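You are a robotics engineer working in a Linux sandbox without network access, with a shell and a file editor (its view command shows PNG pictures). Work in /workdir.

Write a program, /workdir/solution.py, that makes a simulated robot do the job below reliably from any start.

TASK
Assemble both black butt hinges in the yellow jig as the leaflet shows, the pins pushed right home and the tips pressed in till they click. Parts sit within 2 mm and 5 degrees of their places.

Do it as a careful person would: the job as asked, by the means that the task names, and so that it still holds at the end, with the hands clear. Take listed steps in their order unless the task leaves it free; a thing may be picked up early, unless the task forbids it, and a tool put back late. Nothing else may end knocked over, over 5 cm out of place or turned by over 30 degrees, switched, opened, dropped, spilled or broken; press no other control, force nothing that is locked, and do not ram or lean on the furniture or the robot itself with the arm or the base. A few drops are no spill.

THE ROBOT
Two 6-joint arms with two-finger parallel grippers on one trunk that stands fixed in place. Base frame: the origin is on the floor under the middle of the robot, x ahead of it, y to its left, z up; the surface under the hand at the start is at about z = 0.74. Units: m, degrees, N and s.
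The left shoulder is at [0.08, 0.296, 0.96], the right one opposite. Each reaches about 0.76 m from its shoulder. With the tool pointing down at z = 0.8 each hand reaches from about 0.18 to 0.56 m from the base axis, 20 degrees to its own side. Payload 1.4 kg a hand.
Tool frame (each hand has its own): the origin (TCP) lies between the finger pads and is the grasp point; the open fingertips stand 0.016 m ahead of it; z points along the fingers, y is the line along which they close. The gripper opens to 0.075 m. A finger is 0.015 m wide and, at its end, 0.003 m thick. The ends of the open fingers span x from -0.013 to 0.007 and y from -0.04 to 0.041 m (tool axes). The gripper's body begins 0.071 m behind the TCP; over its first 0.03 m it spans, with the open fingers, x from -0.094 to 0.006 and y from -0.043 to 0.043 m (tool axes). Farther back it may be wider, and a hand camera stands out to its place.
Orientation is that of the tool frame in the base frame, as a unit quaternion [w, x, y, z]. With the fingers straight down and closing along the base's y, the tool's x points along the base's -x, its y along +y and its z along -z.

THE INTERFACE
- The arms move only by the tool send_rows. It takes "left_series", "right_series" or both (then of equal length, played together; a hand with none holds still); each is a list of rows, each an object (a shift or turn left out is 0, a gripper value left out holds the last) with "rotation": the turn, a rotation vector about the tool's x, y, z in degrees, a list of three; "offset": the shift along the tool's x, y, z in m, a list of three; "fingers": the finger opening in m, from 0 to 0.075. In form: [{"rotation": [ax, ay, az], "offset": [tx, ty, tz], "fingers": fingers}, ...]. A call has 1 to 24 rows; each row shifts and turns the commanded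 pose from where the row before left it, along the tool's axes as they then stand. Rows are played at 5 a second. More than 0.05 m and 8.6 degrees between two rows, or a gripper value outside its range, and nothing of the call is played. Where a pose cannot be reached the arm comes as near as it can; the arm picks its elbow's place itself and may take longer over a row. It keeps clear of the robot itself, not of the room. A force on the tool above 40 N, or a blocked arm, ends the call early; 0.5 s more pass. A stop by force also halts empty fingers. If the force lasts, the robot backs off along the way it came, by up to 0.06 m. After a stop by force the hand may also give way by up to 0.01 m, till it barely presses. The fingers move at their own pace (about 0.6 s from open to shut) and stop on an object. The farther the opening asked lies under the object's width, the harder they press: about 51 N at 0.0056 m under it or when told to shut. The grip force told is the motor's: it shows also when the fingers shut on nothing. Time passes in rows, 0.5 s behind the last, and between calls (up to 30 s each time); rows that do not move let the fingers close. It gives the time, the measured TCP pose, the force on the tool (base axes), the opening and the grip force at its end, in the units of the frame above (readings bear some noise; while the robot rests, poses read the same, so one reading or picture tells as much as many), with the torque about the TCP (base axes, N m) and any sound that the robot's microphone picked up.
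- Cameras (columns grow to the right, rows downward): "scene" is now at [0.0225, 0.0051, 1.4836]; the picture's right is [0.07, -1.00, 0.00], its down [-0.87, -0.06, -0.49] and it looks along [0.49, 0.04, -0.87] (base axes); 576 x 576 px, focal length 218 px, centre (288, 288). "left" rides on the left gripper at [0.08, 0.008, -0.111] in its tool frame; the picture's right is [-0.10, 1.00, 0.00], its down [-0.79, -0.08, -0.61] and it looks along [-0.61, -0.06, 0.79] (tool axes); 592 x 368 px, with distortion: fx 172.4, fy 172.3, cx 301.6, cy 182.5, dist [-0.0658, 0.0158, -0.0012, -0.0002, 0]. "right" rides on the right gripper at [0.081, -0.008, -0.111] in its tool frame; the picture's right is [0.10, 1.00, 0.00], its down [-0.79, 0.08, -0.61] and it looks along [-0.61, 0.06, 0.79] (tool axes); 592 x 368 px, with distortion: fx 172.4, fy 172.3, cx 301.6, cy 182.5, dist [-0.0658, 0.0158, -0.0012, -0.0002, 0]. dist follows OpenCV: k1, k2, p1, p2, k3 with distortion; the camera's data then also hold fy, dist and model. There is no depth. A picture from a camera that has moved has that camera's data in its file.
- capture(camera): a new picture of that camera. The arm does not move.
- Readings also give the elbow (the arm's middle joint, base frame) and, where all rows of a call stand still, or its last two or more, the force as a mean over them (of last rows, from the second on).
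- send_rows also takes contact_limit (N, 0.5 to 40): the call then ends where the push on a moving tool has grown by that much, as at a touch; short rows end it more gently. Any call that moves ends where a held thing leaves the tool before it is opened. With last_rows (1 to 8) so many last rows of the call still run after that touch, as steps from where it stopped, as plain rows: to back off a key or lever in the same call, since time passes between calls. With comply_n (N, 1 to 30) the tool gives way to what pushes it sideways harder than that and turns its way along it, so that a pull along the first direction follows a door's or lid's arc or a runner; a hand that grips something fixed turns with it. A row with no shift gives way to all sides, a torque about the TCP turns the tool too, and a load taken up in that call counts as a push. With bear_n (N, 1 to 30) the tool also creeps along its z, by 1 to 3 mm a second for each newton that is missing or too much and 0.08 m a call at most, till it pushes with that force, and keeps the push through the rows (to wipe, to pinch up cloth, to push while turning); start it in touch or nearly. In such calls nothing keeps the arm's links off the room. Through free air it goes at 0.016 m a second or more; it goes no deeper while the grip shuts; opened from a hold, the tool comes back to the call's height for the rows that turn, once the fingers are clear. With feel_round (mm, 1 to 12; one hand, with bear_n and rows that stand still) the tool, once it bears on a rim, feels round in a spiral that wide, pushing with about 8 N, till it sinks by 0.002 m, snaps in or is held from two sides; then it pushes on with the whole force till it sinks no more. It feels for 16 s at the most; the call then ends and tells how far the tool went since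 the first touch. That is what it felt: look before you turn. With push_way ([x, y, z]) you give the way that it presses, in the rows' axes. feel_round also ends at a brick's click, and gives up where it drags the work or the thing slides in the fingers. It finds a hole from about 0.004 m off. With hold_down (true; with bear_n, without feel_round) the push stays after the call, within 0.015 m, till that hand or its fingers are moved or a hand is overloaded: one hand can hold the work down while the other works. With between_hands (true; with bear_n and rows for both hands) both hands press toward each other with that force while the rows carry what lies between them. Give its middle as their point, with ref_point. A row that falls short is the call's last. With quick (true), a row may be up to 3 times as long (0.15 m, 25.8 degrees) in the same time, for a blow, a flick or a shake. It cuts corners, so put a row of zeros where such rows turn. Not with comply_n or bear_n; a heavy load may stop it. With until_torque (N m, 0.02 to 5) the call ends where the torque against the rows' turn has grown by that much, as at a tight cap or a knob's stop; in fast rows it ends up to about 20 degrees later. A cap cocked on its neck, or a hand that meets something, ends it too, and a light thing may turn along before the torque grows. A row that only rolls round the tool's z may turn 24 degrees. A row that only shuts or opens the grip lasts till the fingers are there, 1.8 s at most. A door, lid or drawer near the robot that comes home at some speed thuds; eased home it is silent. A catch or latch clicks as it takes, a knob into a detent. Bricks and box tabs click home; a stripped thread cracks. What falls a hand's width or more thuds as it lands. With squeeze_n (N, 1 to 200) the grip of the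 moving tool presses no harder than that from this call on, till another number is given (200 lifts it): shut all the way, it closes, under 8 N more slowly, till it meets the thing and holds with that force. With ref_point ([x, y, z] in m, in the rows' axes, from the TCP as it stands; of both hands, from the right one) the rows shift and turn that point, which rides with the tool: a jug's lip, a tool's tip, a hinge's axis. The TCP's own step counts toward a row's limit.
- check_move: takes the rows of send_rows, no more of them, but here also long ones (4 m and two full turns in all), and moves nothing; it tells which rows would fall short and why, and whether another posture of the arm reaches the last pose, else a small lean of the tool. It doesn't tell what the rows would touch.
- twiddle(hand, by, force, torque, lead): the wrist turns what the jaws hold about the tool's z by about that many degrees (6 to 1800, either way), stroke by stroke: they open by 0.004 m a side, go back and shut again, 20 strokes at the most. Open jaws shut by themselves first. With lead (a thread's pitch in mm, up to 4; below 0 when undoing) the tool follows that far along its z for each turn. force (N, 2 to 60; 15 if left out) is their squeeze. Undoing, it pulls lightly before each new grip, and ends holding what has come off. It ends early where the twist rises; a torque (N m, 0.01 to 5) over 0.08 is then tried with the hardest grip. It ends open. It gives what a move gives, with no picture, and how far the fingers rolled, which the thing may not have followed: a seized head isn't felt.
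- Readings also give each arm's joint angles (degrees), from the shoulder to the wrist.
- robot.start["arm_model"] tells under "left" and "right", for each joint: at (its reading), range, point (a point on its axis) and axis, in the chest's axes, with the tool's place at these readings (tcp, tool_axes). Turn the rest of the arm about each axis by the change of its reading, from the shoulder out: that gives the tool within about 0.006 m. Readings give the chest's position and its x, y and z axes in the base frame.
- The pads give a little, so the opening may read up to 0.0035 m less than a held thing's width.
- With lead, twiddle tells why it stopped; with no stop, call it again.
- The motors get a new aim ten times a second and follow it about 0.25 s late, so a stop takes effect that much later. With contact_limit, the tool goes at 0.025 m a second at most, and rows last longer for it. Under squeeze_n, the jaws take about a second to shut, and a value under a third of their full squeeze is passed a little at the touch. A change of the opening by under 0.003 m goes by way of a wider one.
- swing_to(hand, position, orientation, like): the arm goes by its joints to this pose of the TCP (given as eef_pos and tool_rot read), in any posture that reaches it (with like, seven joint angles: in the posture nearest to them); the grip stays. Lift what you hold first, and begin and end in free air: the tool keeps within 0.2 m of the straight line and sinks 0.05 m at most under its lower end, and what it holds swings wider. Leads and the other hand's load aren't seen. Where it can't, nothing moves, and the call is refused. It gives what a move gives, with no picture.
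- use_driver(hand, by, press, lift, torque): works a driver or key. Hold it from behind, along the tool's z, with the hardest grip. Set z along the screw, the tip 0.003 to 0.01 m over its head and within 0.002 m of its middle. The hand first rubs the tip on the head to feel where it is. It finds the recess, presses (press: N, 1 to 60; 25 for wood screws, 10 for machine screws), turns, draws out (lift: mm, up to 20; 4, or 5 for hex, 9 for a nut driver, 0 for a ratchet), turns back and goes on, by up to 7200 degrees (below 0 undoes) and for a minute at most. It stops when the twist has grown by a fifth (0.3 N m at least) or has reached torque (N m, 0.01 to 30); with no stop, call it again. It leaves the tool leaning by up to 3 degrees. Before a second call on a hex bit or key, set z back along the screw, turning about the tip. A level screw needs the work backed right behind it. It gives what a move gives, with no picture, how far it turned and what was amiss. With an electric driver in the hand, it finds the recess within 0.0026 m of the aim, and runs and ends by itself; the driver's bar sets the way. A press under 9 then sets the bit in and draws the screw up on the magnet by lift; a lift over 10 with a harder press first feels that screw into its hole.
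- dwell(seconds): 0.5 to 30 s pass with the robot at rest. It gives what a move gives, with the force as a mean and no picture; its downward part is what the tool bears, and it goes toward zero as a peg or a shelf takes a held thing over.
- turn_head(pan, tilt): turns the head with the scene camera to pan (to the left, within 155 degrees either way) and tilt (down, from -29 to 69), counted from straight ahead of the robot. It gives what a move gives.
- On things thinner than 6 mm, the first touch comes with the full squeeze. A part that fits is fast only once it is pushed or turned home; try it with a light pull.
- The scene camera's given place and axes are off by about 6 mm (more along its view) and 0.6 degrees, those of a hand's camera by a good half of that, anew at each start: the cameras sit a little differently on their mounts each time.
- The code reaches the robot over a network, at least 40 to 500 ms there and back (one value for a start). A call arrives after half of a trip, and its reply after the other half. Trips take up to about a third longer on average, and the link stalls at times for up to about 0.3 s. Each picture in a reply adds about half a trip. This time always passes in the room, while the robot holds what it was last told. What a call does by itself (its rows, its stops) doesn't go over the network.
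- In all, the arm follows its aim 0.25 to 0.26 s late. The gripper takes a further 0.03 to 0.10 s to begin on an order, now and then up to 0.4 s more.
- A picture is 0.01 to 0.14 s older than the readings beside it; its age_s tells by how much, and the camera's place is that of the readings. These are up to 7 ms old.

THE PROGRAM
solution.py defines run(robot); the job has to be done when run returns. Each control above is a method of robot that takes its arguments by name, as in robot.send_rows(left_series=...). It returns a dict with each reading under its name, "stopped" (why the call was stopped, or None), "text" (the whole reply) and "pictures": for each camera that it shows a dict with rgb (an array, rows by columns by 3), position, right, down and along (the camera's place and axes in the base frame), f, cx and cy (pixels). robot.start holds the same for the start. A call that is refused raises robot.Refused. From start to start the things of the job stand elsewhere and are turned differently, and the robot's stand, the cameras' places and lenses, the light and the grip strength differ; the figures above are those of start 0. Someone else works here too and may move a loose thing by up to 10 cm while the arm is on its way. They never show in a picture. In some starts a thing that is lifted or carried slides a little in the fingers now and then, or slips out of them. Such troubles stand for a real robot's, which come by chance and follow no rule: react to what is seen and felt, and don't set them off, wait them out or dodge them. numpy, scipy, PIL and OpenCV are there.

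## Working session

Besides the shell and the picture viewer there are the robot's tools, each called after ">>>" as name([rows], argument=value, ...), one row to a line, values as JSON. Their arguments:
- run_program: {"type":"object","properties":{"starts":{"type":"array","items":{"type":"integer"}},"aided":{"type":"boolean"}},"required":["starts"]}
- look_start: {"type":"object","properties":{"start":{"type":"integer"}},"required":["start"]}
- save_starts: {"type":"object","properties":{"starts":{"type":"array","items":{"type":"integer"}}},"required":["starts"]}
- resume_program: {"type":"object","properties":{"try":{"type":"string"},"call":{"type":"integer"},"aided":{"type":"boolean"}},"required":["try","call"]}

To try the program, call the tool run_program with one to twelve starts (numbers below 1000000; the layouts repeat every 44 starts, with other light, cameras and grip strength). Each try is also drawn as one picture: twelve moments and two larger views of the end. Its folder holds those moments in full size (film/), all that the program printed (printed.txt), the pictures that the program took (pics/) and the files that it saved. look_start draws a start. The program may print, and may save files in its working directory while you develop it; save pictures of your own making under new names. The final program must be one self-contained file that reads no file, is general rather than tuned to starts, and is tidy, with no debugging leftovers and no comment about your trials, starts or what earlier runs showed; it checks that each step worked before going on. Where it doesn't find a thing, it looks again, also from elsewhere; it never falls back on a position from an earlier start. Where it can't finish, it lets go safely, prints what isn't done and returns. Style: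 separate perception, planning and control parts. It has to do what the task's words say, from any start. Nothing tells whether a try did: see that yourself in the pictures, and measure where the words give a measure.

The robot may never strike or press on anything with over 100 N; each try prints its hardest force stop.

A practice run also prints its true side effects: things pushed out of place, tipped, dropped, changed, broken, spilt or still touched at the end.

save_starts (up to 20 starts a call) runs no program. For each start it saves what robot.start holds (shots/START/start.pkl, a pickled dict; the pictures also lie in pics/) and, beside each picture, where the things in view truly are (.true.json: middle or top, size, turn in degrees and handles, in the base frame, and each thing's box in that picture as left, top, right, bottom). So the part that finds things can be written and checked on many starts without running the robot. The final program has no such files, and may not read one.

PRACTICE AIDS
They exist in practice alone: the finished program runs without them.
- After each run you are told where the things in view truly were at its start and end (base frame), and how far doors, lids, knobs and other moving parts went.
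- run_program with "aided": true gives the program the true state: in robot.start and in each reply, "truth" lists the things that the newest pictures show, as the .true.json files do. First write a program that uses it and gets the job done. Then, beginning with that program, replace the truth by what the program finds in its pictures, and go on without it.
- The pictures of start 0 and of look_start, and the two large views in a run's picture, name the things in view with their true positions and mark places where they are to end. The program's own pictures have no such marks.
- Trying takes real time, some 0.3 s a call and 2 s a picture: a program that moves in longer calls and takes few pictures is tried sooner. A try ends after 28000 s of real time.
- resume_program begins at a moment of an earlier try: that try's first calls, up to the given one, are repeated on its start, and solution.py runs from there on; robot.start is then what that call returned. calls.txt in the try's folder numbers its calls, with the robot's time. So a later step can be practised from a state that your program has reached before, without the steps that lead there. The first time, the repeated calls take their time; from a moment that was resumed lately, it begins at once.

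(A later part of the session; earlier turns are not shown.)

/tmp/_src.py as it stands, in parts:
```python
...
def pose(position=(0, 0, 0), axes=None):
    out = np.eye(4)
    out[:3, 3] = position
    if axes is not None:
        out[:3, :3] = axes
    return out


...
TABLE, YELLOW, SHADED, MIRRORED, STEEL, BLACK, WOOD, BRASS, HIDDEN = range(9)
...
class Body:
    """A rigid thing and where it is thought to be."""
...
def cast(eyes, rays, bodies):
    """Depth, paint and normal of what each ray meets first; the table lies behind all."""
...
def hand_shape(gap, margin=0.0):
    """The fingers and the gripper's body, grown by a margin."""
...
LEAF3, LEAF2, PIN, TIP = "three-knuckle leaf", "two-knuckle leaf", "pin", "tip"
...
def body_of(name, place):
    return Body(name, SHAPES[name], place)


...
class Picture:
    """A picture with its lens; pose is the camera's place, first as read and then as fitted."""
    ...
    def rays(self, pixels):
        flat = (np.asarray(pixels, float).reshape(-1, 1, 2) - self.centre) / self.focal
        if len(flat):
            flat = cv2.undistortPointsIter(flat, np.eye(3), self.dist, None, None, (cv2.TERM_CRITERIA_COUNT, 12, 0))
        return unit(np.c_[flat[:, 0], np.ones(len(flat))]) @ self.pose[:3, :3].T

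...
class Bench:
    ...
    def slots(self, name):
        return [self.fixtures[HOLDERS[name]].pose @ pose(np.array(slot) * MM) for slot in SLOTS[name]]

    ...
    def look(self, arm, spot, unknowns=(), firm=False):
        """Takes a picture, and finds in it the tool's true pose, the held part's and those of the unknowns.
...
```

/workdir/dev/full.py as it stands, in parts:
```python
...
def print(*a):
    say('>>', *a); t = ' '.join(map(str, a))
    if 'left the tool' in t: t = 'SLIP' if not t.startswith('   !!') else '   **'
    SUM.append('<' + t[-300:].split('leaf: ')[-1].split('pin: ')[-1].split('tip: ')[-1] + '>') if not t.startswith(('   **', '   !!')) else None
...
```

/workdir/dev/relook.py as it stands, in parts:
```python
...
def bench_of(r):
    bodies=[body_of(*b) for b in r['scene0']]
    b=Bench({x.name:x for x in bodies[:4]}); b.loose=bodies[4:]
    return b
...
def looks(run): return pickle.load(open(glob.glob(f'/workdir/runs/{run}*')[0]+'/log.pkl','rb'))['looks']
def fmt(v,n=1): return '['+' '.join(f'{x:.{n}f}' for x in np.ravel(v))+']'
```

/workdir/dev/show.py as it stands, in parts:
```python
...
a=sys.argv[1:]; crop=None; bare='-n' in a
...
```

```bash
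cd /workdir && ls runs | tail -13 && grep -n "" runs/029_start406/notes.txt | sed -n 30,75p | cut -c1-260
```

```text
028_start323
029_start315
029_start323
029_start39
029_start400
029_start401
029_start402
029_start403
029_start404
029_start405
029_start406
029_start407
029_start408
30:   feed True c81-86 short 0.5 till 0.5 miss [0.1 -1.2 0.5 0.0 -0.0 0.1] F [1.0 0.8 1.1] lead [1 -2 2 -1 -1 -0]
31:L19 c92 check_leaves l surprise[0.9 0.9 -0.6 0.0 0.1 0.0] sup 0.59/767 0.6s
32:   holes thr [0.1 -0.5] [0.0 -0.2] [-0.1 -0.4] [0.0 0.0]
33:   holes two [0.0 -0.7] [0.2 -0.7] [-0.4 -0.8] [-0.0 -0.5]
34:=== pin c92 t=110.9
35:L20 c95 survey r surprise[-8.9 -4.5 -0.5 0.8 1.0 -3.3] sup 0.92/134 0.3s
36:L21 c97 survey r surprise[1.5 -3.4 -1.1 -0.1 0.0 0.0] sup 0.77/128 0.1s
37:L22 c99 survey r surprise[0.1 2.7 -0.3 0.4 -0.5 0.1] sup 0.67/151 0.1s
38:L23 c101 survey r surprise[0.8 -1.4 -0.3 0.1 -0.3 -0.2] sup 0.89/87 0.1s
39:L24 c103 survey r surprise[-0.2 -1.1 -1.7 0.1 0.3 0.0] sup 0.88/111 0.1s
40:L25 c105 survey r surprise[2.3 -2.5 0.7 -0.1 1.0 0.3] sup 0.65/680 0.4s
41:L26 c107 survey r surprise[-2.5 -1.5 -1.3 -0.9 -0.5 -0.0] sup 0.82/716 0.4s
42:>> far hinge, pin: no pin can be taken
43:=== pin c110 t=152.3
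44:L27 c112 survey r surprise[0.9 2.3 0.0 -0.1 0.4 0.1] sup 0.92/143 0.1s
45:L28 c114 survey r surprise[-0.8 -0.3 -0.0 -0.1 0.0 0.1] sup 0.77/126 0.1s
46:L29 c116 survey r surprise[0.7 0.8 0.2 0.2 0.0 0.2] sup 0.95/148 0.1s
47:L30 c118 survey r surprise[0.1 1.3 -1.4 0.4 0.2 -0.1] sup 0.90/99 0.1s
48:   see pin [523.1 -428.1 764.3] yaw -1.4 tilt 0.0 True  TRUE[29 -332 24] err[-1.3 -0.9 0.3] tilt90 z[0.758, 0.771] 2.9s
49:   see pin [478.8 -427.2 757.0] yaw 1.5 tilt 3.7 False  TRUE[-19 -332 24] err[1.5 -0.4 -5.9] tilt90 z[0.758, 0.771] 2.9s
50:   plan (s5 l-8>16) [-1] grip [1.7 -9.3 11.8] strain 0.5 0.0 4.6s
51:L31 c120 take r surprise[-0.6 -4.3 0.2 1.0 -2.6 0.2] sup 0.62/90 0.72/43 moved[-7.2 2.0 0.8 -1.0 0.1 -2.6] TRUE[-19 -332 24] err[-4.0 1.6 -5.8] tilt90 z[0.758, 0.771] 0.1s
52:L32 c122 take r surprise[1.1 1.4 -0.7 -0.1 0.4 -0.2] sup 0.61/97 0.74/48 moved[0.4 1.4 0.3 -0.2 0.0 -0.3] TRUE[-19 -332 24] err[-3.5 3.0 -5.6] tilt90 z[0.758, 0.771] 0.1s
53:L33 c125 take r surprise[0.7 0.9 0.1 -0.3 0.3 -0.2] sup 0.80/99 0.79/52 moved[0.2 1.2 0.4 -0.2 0.0 -0.1] TRUE[-19 -332 24] err[-3.2 4.1 -5.3] tilt90 z[0.758, 0.771] 0.2s
54:L34 c133 take r surprise[-0.0 -0.6 -0.6 0.1 -0.1 0.2] sup 0.39/96 0.85/42 slid[-0.5 0.0 0.1 0.1 -0.0 0.6] TRUE[-19 -332 63] err[-5.4 2.8 -5.0] tilt90 z[0.797, 0.81] 0.1s
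55:L35 c136 approaches r surprise[0.5 -1.6 0.3 -0.4 0.9 0.2] sup 0.86/192 0.70/42 slid[-0.2 0.0 0.7 0.1 -0.0 -0.3] injig[1.1 -153.5 32.5 -0.3 -23.5 0.1] TRUE[55 -119 68] err[1.1 3.5 -5.2] tilt88 z[0.797, 0.818] 1.1s
56:L36 c140 approaches r surprise[0.2 -0.5 0.4 -0.0 -0.1 -0.1] sup 0.67/160 0.77/42 slid[0.0 0.0 0.0 0.0 0.0 0.0] injig[0.9 -150.0 0.3 -0.1 -24.4 -0.2] TRUE[55 -116 35] err[1.1 4.0 -4.3] tilt88 z[0.764, 0.786] 0.3s
57:L37 c142 approaches r surprise[0.2 -1.4 -0.6 0.1 0.0 -0.1] sup 0.67/177 0.77/39 slid[-0.0 0.0 0.0 0.0 -0.0 -0.0] injig[-0.5 -146.5 -0.4 0.0 -24.2 -0.2] TRUE[53 -112 35] err[1.6 3.5 -4.9] tilt88 z[0.764, 0.785] 0.4s
58:   point [-0.1 -0.0 0.4]
59:L38 c145 approaches r surprise[0.1 0.1 0.0 0.0 -0.0 -0.1] sup 0.70/179 0.80/40 slid[0.0 0.0 0.0 -0.0 0.0 0.0] injig[-0.2 -144.0 -0.4 0.1 -24.0 0.0] TRUE[54 -110 35] err[0.8 4.0 -4.9] tilt88 z[0.764, 0.786] 0.2s
60:   feed True c145-148 short 82.9 till 83.0 miss [-2.4 -82.9 0.2 -0.8 0.2 -0.2] F [-0.6 -0.5 -0.6] lead [3 4 0 1 -0 0]
61:   feed False c148-155 short 58.2 till 52.0 miss [-2.3 -58.2 0.3 -1.8 0.7 -1.1] F [-1.2 -5.1 -0.3] lead [7 26 3 3 -2 2]
62:   feed True c156-157 short 51.9 till 52.0 miss [1.0 -51.9 -5.0 0.9 -0.7 0.6] F [0.6 -0.1 -1.4] lead [3 2 7 0 -0 0]
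63:L39 c163 grip_anew r surprise[-0.2 0.9 -0.8 -0.5 0.3 0.2] sup 0.68/291 0.09/38 moved[-0.1 -0.8 -0.0 -0.0 -0.0 0.0] injig[-0.1 -102.9 -0.0 -0.0 -24.0 0.0] TRUE[54 -69 30] err[0.9 4.1 0.5] tilt92 z[0.759, 0.78] 0.4s
64:   feed True c166-178 short 2.9 till 4.0 miss [0.2 -2.9 0.6 -0.2 0.0 -0.0] F [-0.3 -0.4 -0.2] lead [4 8 2 2 -1 0]
65:   press True [0.7 4.3 0.4]F[-4 -4 0] [1.1 7.8 1.1]F[0 -5 0] [0.8 9.6 1.4]F[-2 -8 -0] [1.2 2.9 0.8]F[1 1 -0]
66:L40 c189 measure_head r surprise[-2.0 -1.4 -0.4 -0.4 -0.2 0.2] sup 0.71/705 0.5s
67:   gap 0.50
68:=== tip c189 t=250.3
69:L41 c193 survey l surprise[2.6 0.2 -0.0 -0.1 -0.4 -0.1] sup 0.83/102 0.1s
70:   see tip [365.5 190.0 763.3] yaw -1.6 tilt 0.0 True  TRUE[-135 266 23] err[-1.0 -2.1 0.3] tilt90 z[0.757, 0.77] 3.2s
71:   see tip [365.2 133.5 763.3] yaw -1.1 tilt 0.0 True  TRUE[-135 210 23] err[-0.8 -2.6 0.3] tilt90 z[0.757, 0.77] 3.2s
72:   plan (s30 l0>16) [1] grip [0.0 16.6 7.8] strain 0.0 0.0 0.7s
73:L42 c195 take l surprise[2.1 1.2 0.3 -0.3 -0.2 -0.2] sup 0.83/117 0.92/16 moved[-0.7 0.3 -0.0 0.0 -0.0 -0.2] TRUE[-135 210 23] err[-1.4 -2.3 0.3] tilt90 z[0.757, 0.77] 0.1s
74:L43 c198 take l surprise[1.2 0.6 0.0 0.0 -0.0 0.0] sup 0.88/111 0.93/17 moved[0.0 0.3 -0.0 0.0 -0.0 0.0] TRUE[-135 210 23] err[-1.4 -2.1 0.3] tilt90 z[0.757, 0.77] 0.2s
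75:L44 c201 take l surprise[1.4 1.4 0.2 0.2 -0.1 0.3] sup 0.90/110 0.93/18 moved[-0.0 0.2 -0.0 0.0 -0.0 0.0] TRUE[-135 210 23] err[-1.5 -1.8 0.3] tilt90 z[0.757, 0.77] 0.1s
```

```bash
cd /workdir && grep -n "" runs/029_start403/notes.txt | sed -n 36,110p | cut -c1-330; cat dev/show.py dev/relook.py
```

```text
36:   plan (s30 l12>36) [-1] grip [-1.6 -13.1 7.6] strain 0.0 0.0 0.9s
37:L19 c99 take r surprise[-1.9 2.7 -2.5 -0.1 -0.5 0.4] sup 0.83/92 0.75/40 moved[1.0 -0.8 -0.0 -0.0 -0.0 1.2] TRUE[-19 -332 24] err[-2.1 4.0 0.3] tilt90 z[0.758, 0.771] 0.1s
38:L20 c101 take r surprise[-0.9 0.4 -0.0 0.2 -0.6 -0.2] sup 0.70/81 0.71/34 moved[-0.2 0.3 -0.0 -0.0 -0.0 -0.0] TRUE[-19 -332 24] err[-2.3 4.3 0.3] tilt90 z[0.758, 0.771] 0.2s
39:L21 c104 take r surprise[-0.5 -1.5 0.3 -0.1 0.0 -0.2] sup 0.72/77 0.74/35 moved[-0.1 -0.1 -0.0 -0.0 0.0 -0.1] TRUE[-19 -332 24] err[-2.3 4.2 0.3] tilt90 z[0.758, 0.771] 0.1s
40:L22 c111 take r surprise[0.3 0.7 -0.8 -0.4 0.3 -0.0] sup 0.90/94 0.76/13 slid[-0.1 0.0 1.1 0.1 -0.0 -0.4] TRUE[-20 -332 60] err[-1.3 3.5 -0.1] tilt90 z[0.793, 0.807] 0.4s
41:L23 c114 approaches r surprise[-2.2 -2.0 -5.7 0.4 0.2 -0.3] sup 0.27/205 0.25/12 slid[0.0 -0.0 0.0 0.1 0.0 -0.1] injig[-3.7 -155.7 31.9 0.4 -23.4 -0.1] TRUE[53 -121 66] err[-1.7 3.3 -3.3] tilt90 z[0.798, 0.815] 1.2s
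42:L24 c116 approaches r surprise[-8.2 13.8 -5.9 0.4 0.8 2.1] sup 0.37/135 0.60/13 slid[0.0 0.0 0.0 -0.0 0.0 -0.0] injig[-8.9 -136.0 -5.1 0.8 -22.7 1.9] TRUE[55 -116 34] err[-10.3 18.0 -8.3] tilt90 z[0.765, 0.783] 0.8s
43:   point [-0.2 -0.0 0.4]
44:L25 c119 approaches r surprise[-1.4 1.6 -0.5 0.2 0.3 0.3] sup 0.31/115 0.64/12 slid[-0.0 -0.0 0.0 -0.0 0.0 -0.0] injig[-0.0 -144.7 0.4 0.1 -24.0 0.0] TRUE[63 -117 36] err[-8.0 10.3 -5.1] tilt89 z[0.767, 0.785] 1.0s
45:   point [-8.9 -1.2 12.4]
46:L26 c128 approaches r surprise[-5.3 2.4 -4.0 0.5 -0.1 -0.6] sup 0.33/117 0.38/19 slid[-0.0 0.0 0.0 -0.0 0.0 -0.0] injig[-5.7 -142.4 -5.5 0.1 -23.9 -0.5] TRUE[65 -117 26] err[-15.4 12.6 -0.8] tilt82 z[0.75, 0.782] 0.9s
47:   point [-1.3 -0.0 1.8]
48:L27 c132 approaches r surprise[-1.1 -0.4 -0.9 0.2 0.1 0.0] sup 0.33/120 0.36/19 slid[-0.0 -0.0 0.0 -0.0 0.0 -0.0] injig[-0.5 -144.1 -0.7 0.4 -23.8 -0.2] TRUE[70 -118 30] err[-15.4 11.9 0.1] tilt81 z[0.754, 0.787] 0.7s
49:   point [7.4 -0.7 -10.3]
50:   feed True c140-143 short 81.5 till 83.0 miss [-0.6 -81.5 1.6 0.0 -0.2 -0.1] F [-1.5 -0.4 -1.2] lead [4 1 2 0 -1 0]
51:   feed True c143-148 short 50.2 till 52.0 miss [0.8 -50.2 0.4 0.2 0.1 0.2] F [0.8 -0.3 -0.2] lead [1 1 1 -0 -0 -0]
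52:>> far hinge, pin: the pin has gone past the bore
53:L28 c155 put_down r surprise[0.3 0.6 -0.0 -0.2 0.1 0.1] sup 0.90/96 0.71/15 slid[0.1 0.0 0.1 0.0 -0.0 -0.2] TRUE[-18 -330 64] err[-1.6 3.8 2.7] tilt87 z[0.795, 0.813] 0.1s
54:L29 c162 put_down r surprise[0.2 0.1 -0.1 -0.2 0.1 -0.1] sup 0.90/93 0.70/15 slid[-0.0 0.0 0.0 -0.0 -0.0 0.1] TRUE[-20 -330 62] err[-1.0 3.8 2.4] tilt88 z[0.793, 0.811] 0.1s
55:   feed True c164-170 short 0.4 till 0.5 miss [0.1 1.4 0.4 0.5 -0.1 -0.2] F [-0.3 -0.8 3.6] lead [0 -3 -9 -1 0 0]
56:=== three-knuckle leaf c175 t=224.4
57:L30 c181 check_leaves l surprise[-0.7 -0.9 0.0 0.3 -0.0 0.1] sup 0.64/780 0.6s
58:   holes thr [0.5 -0.4] [0.3 -0.2] [0.5 -0.7] [0.3 -0.0]
59:   holes two [0.6 -0.6] [0.1 -0.4] [0.5 -0.7] [-0.5 -0.2]
60:=== pin c181 t=236.4
61:L31 c184 survey r surprise[0.9 0.5 0.4 0.1 0.0 0.1] sup 0.93/138 0.1s
62:   see pin [511.5 -313.4 764.3] yaw 0.1 tilt 0.0 True  TRUE[-19 -330 24] err[-2.3 5.0 0.3] tilt90 z[0.758, 0.771] 3.0s
63:   see pin [561.1 -315.7 764.3] yaw -0.7 tilt 0.0 True  TRUE[29 -332 24] err[-0.4 4.5 0.3] tilt90 z[0.758, 0.771] 3.0s
64:   plan (s30 l12>32) [-1] grip [-1.6 -13.1 7.6] strain 0.0 0.0 1.3s
65:L32 c186 take r surprise[-0.2 0.3 0.2 -0.0 0.1 0.1] sup 0.88/95 0.69/41 moved[1.0 -0.5 -0.0 -0.0 -0.0 0.9] TRUE[-19 -330 24] err[-1.9 4.5 0.3] tilt90 z[0.758, 0.771] 0.1s
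66:L33 c189 take r surprise[0.2 0.3 0.3 0.3 -0.3 -0.2] sup 0.79/92 0.81/33 moved[-0.0 0.0 -0.0 -0.0 -0.0 -0.3] TRUE[-19 -330 24] err[-1.7 4.5 0.3] tilt90 z[0.758, 0.771] 0.2s
67:L34 c192 take r surprise[-0.2 -2.0 -0.3 -0.0 -0.4 -0.3] sup 0.81/77 0.66/34 moved[-0.4 -0.4 -0.0 -0.0 -0.0 0.6] TRUE[-19 -330 24] err[-2.4 4.1 0.3] tilt90 z[0.758, 0.771] 0.1s
68:L35 c198 take r surprise[0.1 -0.8 -0.8 -0.1 0.1 0.0] sup 0.90/96 0.72/14 slid[0.0 0.0 0.1 0.0 -0.0 -0.4] TRUE[-20 -329 63] err[-1.9 3.0 -0.7] tilt90 z[0.796, 0.81] 0.1s
69:L36 c200 approaches r surprise[5.7 -2.8 -0.5 0.0 0.4 0.6] sup 0.39/212 0.33/14 slid[-0.2 -0.0 0.3 0.0 0.0 -0.1] injig[5.9 -158.1 34.4 0.2 -19.4 0.7] TRUE[61 -126 70] err[-0.6 5.9 -5.1] tilt89 z[0.801, 0.82] 0.9s
70:L37 c203 approaches r surprise[-3.3 9.0 -5.2 1.5 -0.4 -0.9] sup 0.15/133 0.64/14 slid[0.0 0.0 0.0 -0.0 0.0 -0.0] injig[-2.8 -141.5 -5.3 1.4 -20.3 -1.3] TRUE[60 -120 35] err[-7.2 16.5 -8.7] tilt89 z[0.766, 0.784] 1.1s
71:   point [-0.2 -0.0 0.4]
72:>> far hinge, pin: the jig is not where the right camera should see it
73:L39 c214 put_down r surprise[0.1 0.8 0.1 -0.3 0.1 0.1] sup 0.89/99 0.80/14 slid[-0.1 0.0 0.7 -0.0 -0.0 -0.0] TRUE[-18 -327 67] err[-1.6 3.0 0.7] tilt90 z[0.8, 0.815] 0.4s
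74:L40 c220 put_down r surprise[0.2 0.1 -0.0 -0.1 0.1 -0.1] sup 0.89/97 0.65/16 slid[0.0 -0.0 -0.1 0.0 0.0 -0.1] TRUE[-19 -330 64] err[-1.5 3.4 0.4] tilt90 z[0.797, 0.811] 0.1s
75:   feed True c222-226 short 0.3 till 0.5 miss [-0.0 0.9 0.3 0.3 -0.0 -0.1] F [-1.0 0.1 0.0] lead [-0 -1 -3 -0 0 0]
76:=== pin c230 t=302.4
77:L41 c234 survey r surprise[-0.5 -1.5 0.6 -0.1 -0.2 -0.3] sup 0.92/138 0.1s
78:   see pin [511.6 -313.4 764.3] yaw 0.2 tilt 0.0 True  TRUE[-19 -330 24] err[-2.2 5.0 0.3] tilt90 z[0.757, 0.771] 2.9s
79:   see pin [561.4 -315.6 764.3] yaw -0.3 tilt 0.0 True  TRUE[29 -332 24] err[-0.3 4.6 0.3] tilt90 z[0.758, 0.771] 2.9s
80:   plan (s30 l12>32) [-1] grip [-1.6 -13.1 7.6] strain 0.0 0.0 1.0s
81:L42 c236 take r surprise[0.1 0.6 0.1 0.1 0.1 0.0] sup 0.83/93 0.76/40 moved[0.8 -0.4 -0.0 -0.0 -0.0 0.8] TRUE[-19 -330 24] err[-1.9 4.6 0.3] tilt90 z[0.757, 0.771] 0.2s
82:L43 c238 take r surprise[0.1 -0.0 0.1 0.3 -0.2 -0.3] sup 0.77/86 0.73/33 moved[-0.1 -0.0 -0.0 -0.0 -0.0 -0.3] TRUE[-19 -330 24] err[-1.8 4.6 0.3] tilt90 z[0.757, 0.771] 0.1s
83:L44 c241 take r surprise[-0.2 -1.9 0.2 -0.1 -0.1 -0.1] sup 0.81/76 0.72/32 moved[-0.1 -0.5 -0.0 -0.0 0.0 0.1] TRUE[-19 -330 24] err[-2.0 4.1 0.3] tilt90 z[0.757, 0.771] 0.1s
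84:L45 c248 take r surprise[-0.1 0.7 -0.2 0.0 0.1 0.1] sup 0.85/95 0.69/16 slid[0.0 0.0 0.1 0.0 -0.0 -0.4] TRUE[-21 -330 60] err[-1.6 3.9 -0.8] tilt90 z[0.793, 0.807] 0.1s
85:L46 c251 approaches r surprise[0.8 -2.5 -0.7 0.1 -0.1 -0.2] sup 0.33/222 0.34/16 slid[-0.1 0.0 -0.0 0.0 0.0 -0.0] injig[1.0 -155.7 33.3 0.1 -20.1 -0.5] TRUE[58 -124 71] err[-1.7 6.3 -7.1] tilt89 z[0.801, 0.82] 0.9s
86:>> far hinge, pin: the jig is not where the right camera should see it
87:L48 c259 put_down r surprise[0.1 0.6 0.1 -0.3 0.0 -0.0] sup 0.91/99 0.73/15 slid[-0.2 0.0 0.7 -0.0 -0.0 -0.1] TRUE[-18 -329 67] err[-0.9 4.1 -0.3] tilt90 z[0.8, 0.814] 0.5s
88:L49 c266 put_down r surprise[0.1 -0.0 -0.1 0.0 0.0 0.1] sup 0.90/97 0.81/15 slid[-0.0 0.0 -0.0 -0.0 -0.0 -0.0] TRUE[-19 -331 62] err[-1.4 4.3 0.0] tilt90 z[0.795, 0.809] 0.2s
89:   feed True c269-273 short -0.0 till 0.5 miss [0.1 0.3 -0.0 0.0 0.0 -0.1] F [-1.9 0.0 -0.3] lead [-0 -2 0 0 -0 0]
90:=== pin c277 t=364.6
91:L50 c281 survey r surprise[-0.1 -1.0 0.4 -0.1 -0.1 -0.1] sup 0.93/138 0.1s
92:   see pin [511.6 -314.2 764.3] yaw 0.4 tilt 0.0 True  TRUE[-19 -331 24] err[-2.2 5.3 0.3] tilt90 z[0.757, 0.771] 3.3s
93:   see pin [561.4 -315.9 764.3] yaw -0.3 tilt 0.0 True  TRUE[29 -332 24] err[-0.2 4.3 0.3] tilt90 z[0.758, 0.771] 3.3s
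94:   plan (s30 l12>32) [-1] grip [-1.6 -13.1 7.6] strain 0.0 0.0 1.0s
95:L51 c283 take r surprise[0.4 0.5 0.1 -0.0 -0.0 -0.0] sup 0.87/93 0.60/40 moved[0.8 -0.7 -0.0 -0.0 -0.0 0.5] TRUE[-19 -331 24] err[-1.8 4.6 0.3] tilt90 z[0.757, 0.771] 0.1s
96:L52 c285 take r surprise[-0.1 0.3 0.2 0.3 -0.2 -0.1] sup 0.76/81 0.72/33 moved[-0.1 0.0 -0.0 -0.0 -0.0 -0.2] TRUE[-19 -331 24] err[-1.8 4.6 0.3] tilt90 z[0.757, 0.771] 0.1s
97:L53 c289 take r surprise[-0.1 -1.4 0.1 -0.1 0.0 -0.3] sup 0.76/75 0.73/34 moved[-0.2 -0.2 -0.0 -0.0 -0.0 0.3] TRUE[-19 -331 24] err[-2.2 4.4 0.3] tilt90 z[0.757, 0.771] 0.1s
98:L54 c300 take r surprise[-0.1 -0.1 -0.1 -0.0 0.1 0.1] sup 0.85/96 0.75/16 slid[0.1 -0.0 -0.1 0.0 -0.0 -0.2] TRUE[-21 -331 60] err[-1.6 5.0 -0.7] tilt90 z[0.793, 0.807] 0.2s
99:L55 c304 approaches r surprise[0.3 -0.9 -0.8 0.3 -0.1 -0.1] sup 0.29/226 0.45/17 slid[-0.0 -0.0 -0.1 -0.0 0.0 -0.0] injig[1.0 -153.9 33.8 0.2 -20.1 -0.2] TRUE[58 -125 72] err[-1.9 9.1 -7.5] tilt89 z[0.803, 0.821] 1.0s
100:L56 c308 approaches r surprise[-2.6 8.7 -3.6 0.9 -0.2 -0.3] sup 0.13/129 0.65/16 slid[0.0 0.0 0.0 0.0 0.0 0.0] injig[-2.5 -140.6 -4.0 0.5 -20.3 -0.6] TRUE[60 -122 37] err[-7.2 19.4 -10.1] tilt88 z[0.767, 0.786] 0.9s
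101:>> far hinge, pin: the jig is not where the right camera should see it
102:L58 c315 put_down r surprise[0.1 0.8 0.1 -0.0 0.1 -0.0] sup 0.89/96 0.78/16 slid[-0.1 -0.0 -0.1 -0.0 -0.0 -0.0] TRUE[-20 -332 64] err[-1.6 5.0 -0.7] tilt90 z[0.797, 0.811] 0.2s
103:L59 c324 put_down r surprise[0.3 0.1 0.3 -0.0 0.0 0.0] sup 0.92/96 0.76/17 slid[-0.1 -0.0 -0.0 0.0 0.0 0.0] TRUE[-19 -332 64] err[-1.3 5.1 -0.2] tilt90 z[0.797, 0.811] 0.2s
104:   feed True c326-329 short -0.2 till 0.5 miss [0.2 0.1 -0.2 0.1 -0.0 0.1] F [-3.6 0.8 0.7] lead [-1 -1 1 -0 0 -0]
105:=== pin c334 t=434.6
106:L60 c339 survey r surprise[0.2 -0.4 0.2 -0.1 -0.0 -0.1] sup 0.91/138 0.1s
107:   see pin [511.7 -315.5 764.3] yaw 0.3 tilt 0.0 True  TRUE[-19 -332 24] err[-2.1 4.9 0.3] tilt90 z[0.758, 0.771] 3.1s
108:   see pin [561.3 -315.7 764.3] yaw -0.4 tilt 0.0 True  TRUE[29 -332 24] err[-0.3 4.4 0.3] tilt90 z[0.758, 0.771] 3.1s
109:   plan (s30 l12>32) [-1] grip [-1.6 -13.1 7.6] strain 0.0 0.0 1.2s
110:L61 c341 take r surprise[0.1 0.1 0.1 -0.0 -0.0 -0.1] sup 0.83/90 0.65/38 moved[0.7 -0.7 -0.0 -0.0 -0.0 0.7] TRUE[-19 -332 24] err[-1.9 4.2 0.3] tilt90 z[0.758, 0.771] 0.1s
# usage: show.py run_dir scale looks... [-c x0,y0,x1,y1] [-n]: overlays of fitted looks
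import sys; sys.path.insert(0,'/workdir/dev')
from lib import *
globals().update({k:v for k,v in load_src(PARTS[:4]).items() if k[:2]!='__'})
a=sys.argv[1:]; crop=None; bare='-n' in a
if bare: a.remove('-n')
if '-c' in a: i=a.index('-c'); crop=tuple(map(int,a[i+1].split(','))); a=a[:i]+a[i+2:]
d=glob.glob(f'/workdir/runs/{a[0]}*')[0]
L=pickle.load(open(d+'/log.pkl','rb'))['looks']; ims=[]
for i in map(int,a[2:]):
    r=L[i]; p=Picture(r['shot']); tool=r.get('tool',r['tool0']); p.pose=tool@r['mount']
    scene=[body_of(*b) for b in r.get('scene',r['scene0'])]+[Body('hand',hand_shape(r['gap'],1.),tool)]
    outs=[Outline(p,body_of(*b),scene) for b in r.get('fitted',r['scene0'])]
    for o in outs: o.match(p,2)
    ims.append(label(overlay(p,[] if bare else outs,float(a[1]),crop or ((0,0,592,250) if bare else None)),f"L{i} {r['where']}"))
tile(ims)
# replays logged looks with the present src
import sys; sys.path.insert(0,'/workdir/dev')
from lib import *
G=load_src(); globals().update({k:v for k,v in G.items() if k[:2]!='__'})
class FakeErr:
    def __init__(s,cov): s.cov=cov
    def predict(s,*a): return np.zeros(6),s.cov
    def learn(s,*a): pass
class FakeArm:
    def __init__(s,r,tool=None):
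        s.name=r['arm']; s.side=1 if s.name=='left' else -1; s.r=r; s.tool=r['tool0'] if tool is None else tool; s.error=FakeErr(r['cov']); s.angles=s.travel=None; s.reading=r['reading']; s.gap=r['gap']; s.mount=r['mount']
        s.held=r['held'] and body_of(r['held'][0],pose()); s.hold=r['held'] and r['held'][1]
    def capture(s): return Picture(s.r['shot'])
    def learn(s,*a): pass
def bench_of(r):
    bodies=[body_of(*b) for b in r['scene0']]
    b=Bench({x.name:x for x in bodies[:4]}); b.loose=bodies[4:]
    return b
def relook(r,tool=None,spot=None):
    b=bench_of(r); arm=FakeArm(r,tool); un=[]
    for n,mean,root,pivot in r['unknowns']:
        body=min((x for x in b.scene() if x.name==n),key=lambda x:np.linalg.norm(x.pose[:3,3]-mean[:3,3])); body.pose=mean; un.append(Unknown(body,root,pivot))
    return b.look(arm,r.get('spot',r['tool0'][:3,3]) if spot is None else spot,un,firm=r.get('firm',False)),b,arm
def looks(run): return pickle.load(open(glob.glob(f'/workdir/runs/{run}*')[0]+'/log.pkl','rb'))['looks']
def fmt(v,n=1): return '['+' '.join(f'{x:.{n}f}' for x in np.ravel(v))+']'
```

```bash
cd /workdir && python3 dev/show.py 029_start403 1.0 22 23 24 25 && cp /tmp/a.png /tmp/b.png && python3 dev/show.py 029_start406 1.3 20 30 -n
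```

```text
(no output)
```

View /tmp/b.png

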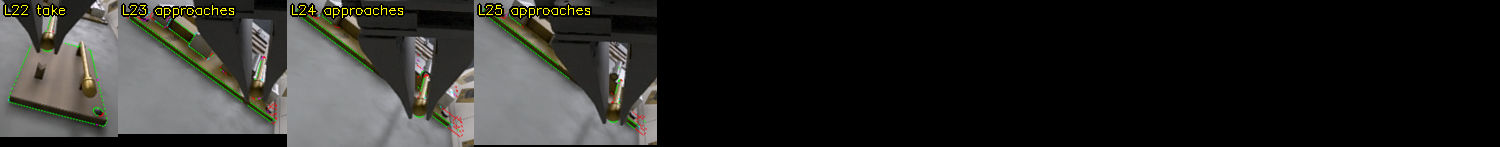

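View /tmp/a.png

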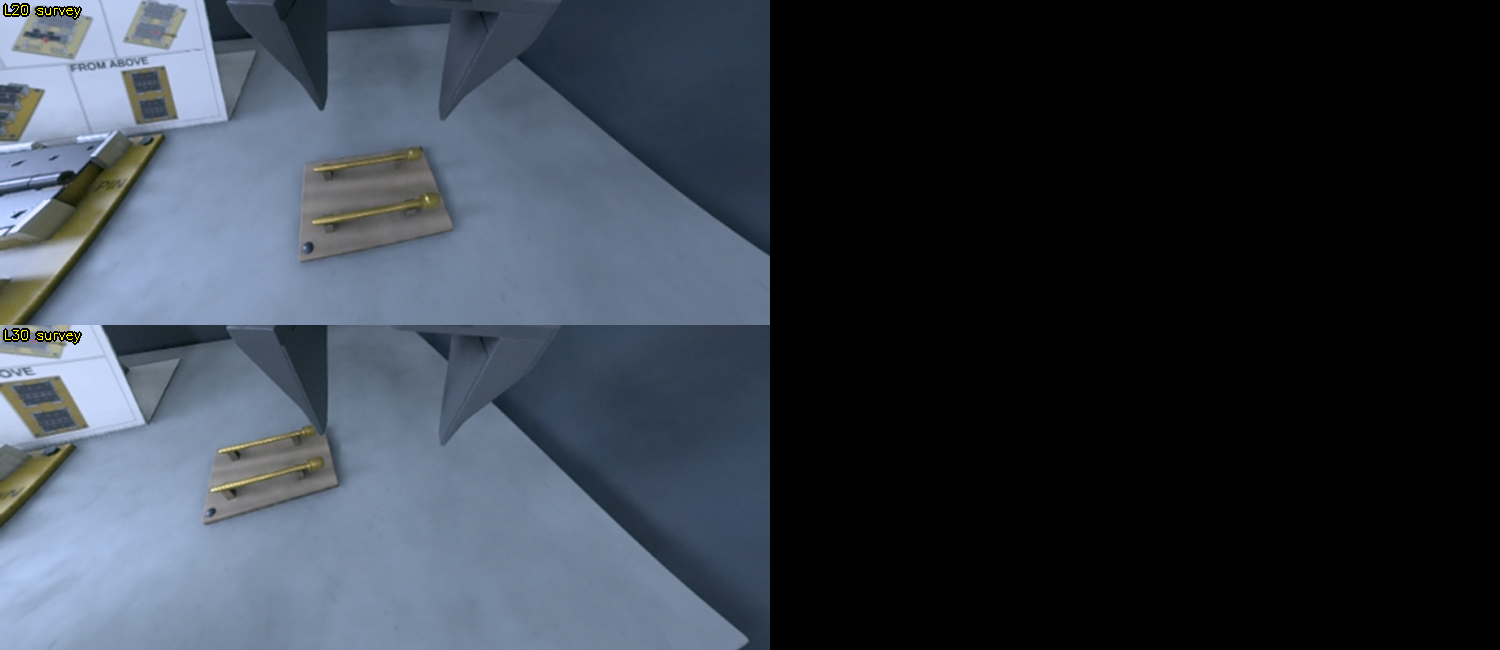

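```bash
cd /workdir && cat > dev/x11.py <<'EOF'
# warmth of pins/tips and wood in first surveys over all logged runs
import sys; sys.path.insert(0,'/workdir/dev')
from relook import *
runs=sorted(os.path.basename(d) for a in sys.argv[1:] for d in glob.glob(f'/workdir/runs/{a}*'))
for run in runs:
    L=looks(run); out=[]
    for armn,name in (('right',PIN),('left',TIP)):
        for i,r in enumerate(L):
            if r['where']=='take' and r['arm']==armn and r['unknowns'] and r['unknowns'][0][0]==name: break
        else: continue
        j=max(k for k in range(i) if L[k]['where']=='survey')
        if run.endswith('406') and name==PIN: j=20
        r=L[j]; p=Picture(r['shot']); p.pose=r['tool']@r['mount']; b=bench_of(r)
        parts=[body_of(name,s) for s in b.slots(name)]
        rows,cols=np.mgrid[0:368,0:592]; rays=p.rays(np.c_[cols.ravel(),rows.ravel()])
        paint=cast(p.pose[:3,3],rays,list(b.fixtures.values())+parts+[Body('hand',hand_shape(r['gap'],1.),r['tool'])])[1].reshape(368,592)
        w=p.look[...,1]
        near=binary_dilation(paint==BRASS,np.ones((25,25)))
        wood=(paint==WOOD)&near&~binary_dilation(paint==BRASS,np.ones((5,5)))
        raw=np.asarray(r['shot']['rgb'],np.float32); g=np.median((raw/np.maximum(p.rgb,1e-3))[raw.min(2)>10],axis=0)
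        out.append(f"{name} brass {fmt(np.percentile(w[paint==BRASS],[25,50,75]),2)} wood {fmt(np.percentile(w[wood],[50,95]),2)} table {np.median(w[(paint==TABLE)&binary_dilation(near,np.ones((41,41)))]):.2f} cast{fmt(g,2)}")
    print(run[4:],' | '.join(out))
EOF
python3 dev/x11.py 029 028 027
```

```text
start200 pin brass [0.50 0.56 0.60] wood [0.30 0.33] table 0.01 cast[1.01 1.03 0.96] | tip brass [0.43 0.50 0.55] wood [0.30 0.32] table 0.01 cast[0.99 1.04 0.97]
start201 pin brass [0.51 0.59 0.63] wood [0.31 0.34] table 0.01 cast[1.02 1.03 0.94] | tip brass [0.49 0.56 0.62] wood [0.29 0.31] table 0.01 cast[0.99 1.03 0.98]
start202 pin brass [0.46 0.56 0.63] wood [0.31 0.35] table 0.01 cast[1.08 1.03 0.89] | tip brass [0.47 0.52 0.58] wood [0.30 0.32] table 0.02 cast[1.03 1.02 0.95]
start203 pin brass [0.53 0.56 0.60] wood [0.29 0.32] table -0.00 cast[1.02 1.04 0.94] | tip brass [0.53 0.57 0.62] wood [0.30 0.32] table 0.01 cast[0.97 1.03 1.00]
start204 pin brass [0.43 0.54 0.61] wood [0.30 0.33] table 0.01 cast[1.07 1.04 0.88] | tip brass [0.46 0.52 0.58] wood [0.31 0.33] table 0.02 cast[1.04 1.05 0.92]
start205 pin brass [0.54 0.57 0.60] wood [0.31 0.34] table 0.01 cast[0.99 1.04 0.96] | tip brass [0.52 0.56 0.61] wood [0.30 0.32] table 0.01 cast[1.01 1.02 0.96]
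start206 pin brass [0.39 0.48 0.56] wood [0.29 0.33] table 0.01 cast[0.92 1.05 1.02] | tip brass [0.47 0.53 0.58] wood [0.29 0.31] table 0.01 cast[0.94 1.05 1.01]
start207 pin brass [0.45 0.53 0.59] wood [0.31 0.33] table 0.01 cast[1.03 1.05 0.91] | tip brass [0.50 0.57 0.63] wood [0.28 0.31] table 0.01 cast[1.00 1.06 0.94]
start208 pin brass [0.54 0.57 0.60] wood [0.28 0.32] table 0.00 cast[1.02 1.05 0.92] | tip brass [0.50 0.56 0.61] wood [0.29 0.32] table 0.01 cast[1.03 1.04 0.93]
start209 pin brass [0.48 0.56 0.61] wood [0.29 0.32] table 0.00 cast[1.02 1.03 0.94] | tip brass [0.49 0.54 0.59] wood [0.29 0.31] table 0.01 cast[1.01 1.02 0.96]
start210 pin brass [0.49 0.56 0.62] wood [0.29 0.32] table 0.00 cast[0.98 1.04 0.98] | tip brass [0.50 0.56 0.62] wood [0.29 0.31] table 0.01 cast[0.98 1.04 0.98]
start211 pin brass [0.51 0.56 0.61] wood [0.29 0.34] table 0.00 cast[1.04 1.03 0.93] | tip brass [0.55 0.60 0.65] wood [0.31 0.35] table 0.02 cast[1.07 1.02 0.90]
start312 pin brass [0.53 0.57 0.61] wood [0.27 0.31] table 0.00 cast[1.02 1.04 0.93] | tip brass [0.51 0.58 0.62] wood [0.30 0.32] table 0.01 cast[1.03 1.06 0.91]
start313 pin brass [0.39 0.45 0.52] wood [0.31 0.34] table 0.01 cast[1.00 1.03 0.97] | tip brass [0.43 0.49 0.55] wood [0.30 0.32] table 0.01 cast[1.01 1.02 0.96]
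start314 pin brass [0.52 0.55 0.58] wood [0.28 0.33] table 0.00 cast[1.00 1.04 0.96] | tip brass [0.51 0.56 0.60] wood [0.29 0.31] table 0.00 cast[1.02 1.02 0.96]
start315 pin brass [0.51 0.55 0.59] wood [0.29 0.33] table 0.00 cast[0.98 1.04 0.98]
start316 pin brass [0.49 0.57 0.62] wood [0.30 0.33] table 0.01 cast[1.05 1.03 0.92] | tip brass [0.48 0.53 0.59] wood [0.28 0.30] table 0.01 cast[1.01 1.02 0.96]
start317 pin brass [0.52 0.56 0.60] wood [0.30 0.33] table 0.00 cast[0.98 1.03 0.99] | tip brass [0.51 0.56 0.61] wood [0.29 0.31] table 0.01 cast[0.95 1.04 1.01]
start318 pin brass [0.54 0.57 0.60] wood [0.29 0.33] table 0.01 cast[0.97 1.03 0.99] | tip brass [0.48 0.55 0.59] wood [0.28 0.30] table 0.01 cast[1.00 1.01 0.98]
start319 pin brass [0.50 0.55 0.59] wood [0.29 0.33] table 0.00 cast[0.97 1.03 0.99] | tip brass [0.46 0.51 0.56] wood [0.29 0.31] table 0.00 cast[0.97 1.03 0.99]
start320 pin brass [0.50 0.53 0.58] wood [0.29 0.33] table 0.00 cast[1.00 1.02 0.97] | tip brass [0.53 0.59 0.64] wood [0.31 0.34] table 0.02 cast[0.98 1.02 0.99]
start321 pin brass [0.53 0.58 0.61] wood [0.30 0.34] table 0.00 cast[1.00 1.03 0.97] | tip brass [0.51 0.56 0.61] wood [0.30 0.32] table 0.01 cast[1.02 1.02 0.96]
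start322 pin brass [0.49 0.55 0.60] wood [0.29 0.32] table 0.00 cast[1.00 1.02 0.97] | tip brass [0.50 0.56 0.61] wood [0.29 0.31] table 0.01 cast[0.97 1.03 1.00]
start323 pin brass [0.54 0.57 0.61] wood [0.29 0.33] table 0.00 cast[1.02 1.03 0.95] | tip brass [0.52 0.57 0.61] wood [0.30 0.32] table 0.01 cast[0.98 1.03 0.99]
start315 pin brass [0.51 0.55 0.59] wood [0.29 0.33] table 0.00 cast[0.98 1.04 0.98] | tip brass [0.49 0.54 0.59] wood [0.28 0.31] table 0.00 cast[0.98 1.02 0.99]
start323 pin brass [0.52 0.57 0.61] wood [0.29 0.33] table 0.00 cast[1.02 1.03 0.95] | tip brass [0.52 0.58 0.61] wood [0.30 0.32] table 0.01 cast[0.98 1.03 0.99]
start39 pin brass [0.47 0.54 0.61] wood [0.28 0.32] table 0.01 cast[1.00 1.04 0.97] | tip brass [0.51 0.56 0.60] wood [0.27 0.29] table 0.01 cast[0.97 1.04 0.99]
start400 pin brass [0.52 0.56 0.60] wood [0.28 0.31] table 0.00 cast[1.00 1.03 0.97] | tip brass [0.51 0.56 0.60] wood [0.29 0.31] table -0.00 cast[0.93 1.04 1.02]
start401 pin brass [0.45 0.53 0.59] wood [0.30 0.33] table 0.01 cast[1.07 1.03 0.91] | tip brass [0.47 0.53 0.59] wood [0.29 0.31] table 0.01 cast[1.02 1.03 0.94]
start402 pin brass [0.43 0.50 0.57] wood [0.30 0.34] table 0.01 cast[1.03 1.04 0.92] | tip brass [0.46 0.54 0.60] wood [0.29 0.32] table 0.01 cast[1.07 1.04 0.90]
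start403 pin brass [0.51 0.57 0.61] wood [0.30 0.33] table 0.00 cast[1.01 1.03 0.96]
start404 pin brass [0.43 0.51 0.58] wood [0.31 0.34] table 0.01 cast[1.02 1.03 0.95] | tip brass [0.48 0.56 0.61] wood [0.29 0.32] table 0.01 cast[1.04 1.03 0.93]
start405 pin brass [0.47 0.52 0.57] wood [0.30 0.33] table 0.00 cast[0.99 1.05 0.96] | tip brass [0.49 0.54 0.59] wood [0.29 0.31] table 0.02 cast[0.97 1.03 1.00]
start406 pin brass [0.34 0.39 0.41] wood [0.00 0.04] table -0.38 cast[0.90 1.12 0.98] | tip brass [0.47 0.54 0.58] wood [0.29 0.32] table 0.00 cast[0.99 1.04 0.97]
start407 pin brass [0.53 0.57 0.61] wood [0.28 0.32] table 0.00 cast[0.99 1.04 0.96] | tip brass [0.53 0.57 0.61] wood [0.29 0.31] table 0.00 cast[0.96 1.04 1.00]
start408 pin brass [0.50 0.58 0.64] wood [0.28 0.33] table 0.00 cast[1.03 1.03 0.94] | tip brass [0.52 0.58 0.63] wood [0.30 0.33] table 0.02 cast[0.98 1.03 0.99]
```

```bash
cd /workdir && python3 dev/show.py 029_start403 1.2 23 24 -n && python3 - <<'EOF'
from PIL import Image
im=Image.open('/tmp/a.png'); print(im.size)
EOF
sed -n 1,200p dev/lib.py
```

```text
(1500, 300)
import pickle, glob, os, sys, time, json
import numpy as np, cv2
PARTS=['a_base','b_shapes','c_vision','d_fit','e_plan','f_control','g_job']
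def source(parts=None):
    return ''.join(open(f'/workdir/src/{p}.py').read() for p in (parts or PARTS) if os.path.exists(f'/workdir/src/{p}.py'))
def load_src(parts=None):
    src=source(parts); open('/tmp/_src.py','w').write(src)
    g={'__name__':'src'}; exec(compile(src,'/tmp/_src.py','exec'),g); return g
def overlay(pic,outs,sc=3,crop=None,found=True,rot=True):
    im=(255*(np.clip(pic.rgb,0,255)/255.)**0.75).astype(np.uint8)[:,:,::-1]
    outs=[o for o in outs if len(o.points)]
    pts=np.concatenate([o.pixels(pic) for o in outs]) if outs else np.zeros((0,2))
    if crop is None:
        if len(pts): crop=(max(int(pts[:,0].min())-10,0),max(int(pts[:,1].min())-10,0),int(pts[:,0].max())+10,int(pts[:,1].max())+10)
        else: crop=(0,0,im.shape[1],im.shape[0])
    x0,y0,x1,y1=crop
    im=cv2.resize(np.ascontiguousarray(im[y0:y1,x0:x1]),None,fx=sc,fy=sc,interpolation=cv2.INTER_CUBIC)
    for o in outs:
        px=o.pixels(pic)
        for i,p in enumerate(px):
            P=(p-[x0,y0]+0.5)*sc-0.5; a=o.across[i][::-1]*[1,-1]*sc*0.6
            col=(0,255,255)
            if found and hasattr(o,'found'):
                m=abs(np.sum((o.found[i]-p)*o.across[i]))
                col=(0,0,255) if o.clear[i]<0.3 else ((0,255,0) if m<0.5 else ((255,255,0) if m<1 else (255,0,255)))
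            cv2.line(im,tuple(((P-a)*16).astype(int)),tuple(((P+a)*16).astype(int)),col,1,cv2.LINE_AA,4)
    return np.ascontiguousarray(im[::-1,::-1]) if rot else im
def tile(ims,W=1500,out='/tmp/a.png'):
    rows=[];cur=[]
    for im in ims:
        if cur and sum(i.shape[1] for i in cur)+im.shape[1]>W: rows.append(cur);cur=[]
        cur.append(im[:,:W])
    rows.append(cur); R=[]
    for r in rows:
        h=max(i.shape[0] for i in r); c=np.zeros((h,W,3),np.uint8); x=0
        for i in r: c[:i.shape[0],x:x+i.shape[1]]=i; x+=i.shape[1]
        R.append(c)
    cv2.imwrite(out,np.vstack(R))
def label(im,t):
    cv2.putText(im,str(t),(3,14),0,0.45,(0,0,0),3); cv2.putText(im,str(t),(3,14),0,0.45,(0,255,255),1); return im
U=np.array([1000]*3+[180/np.pi]*3)
np.set_printoptions(suppress=True,linewidth=200)
```

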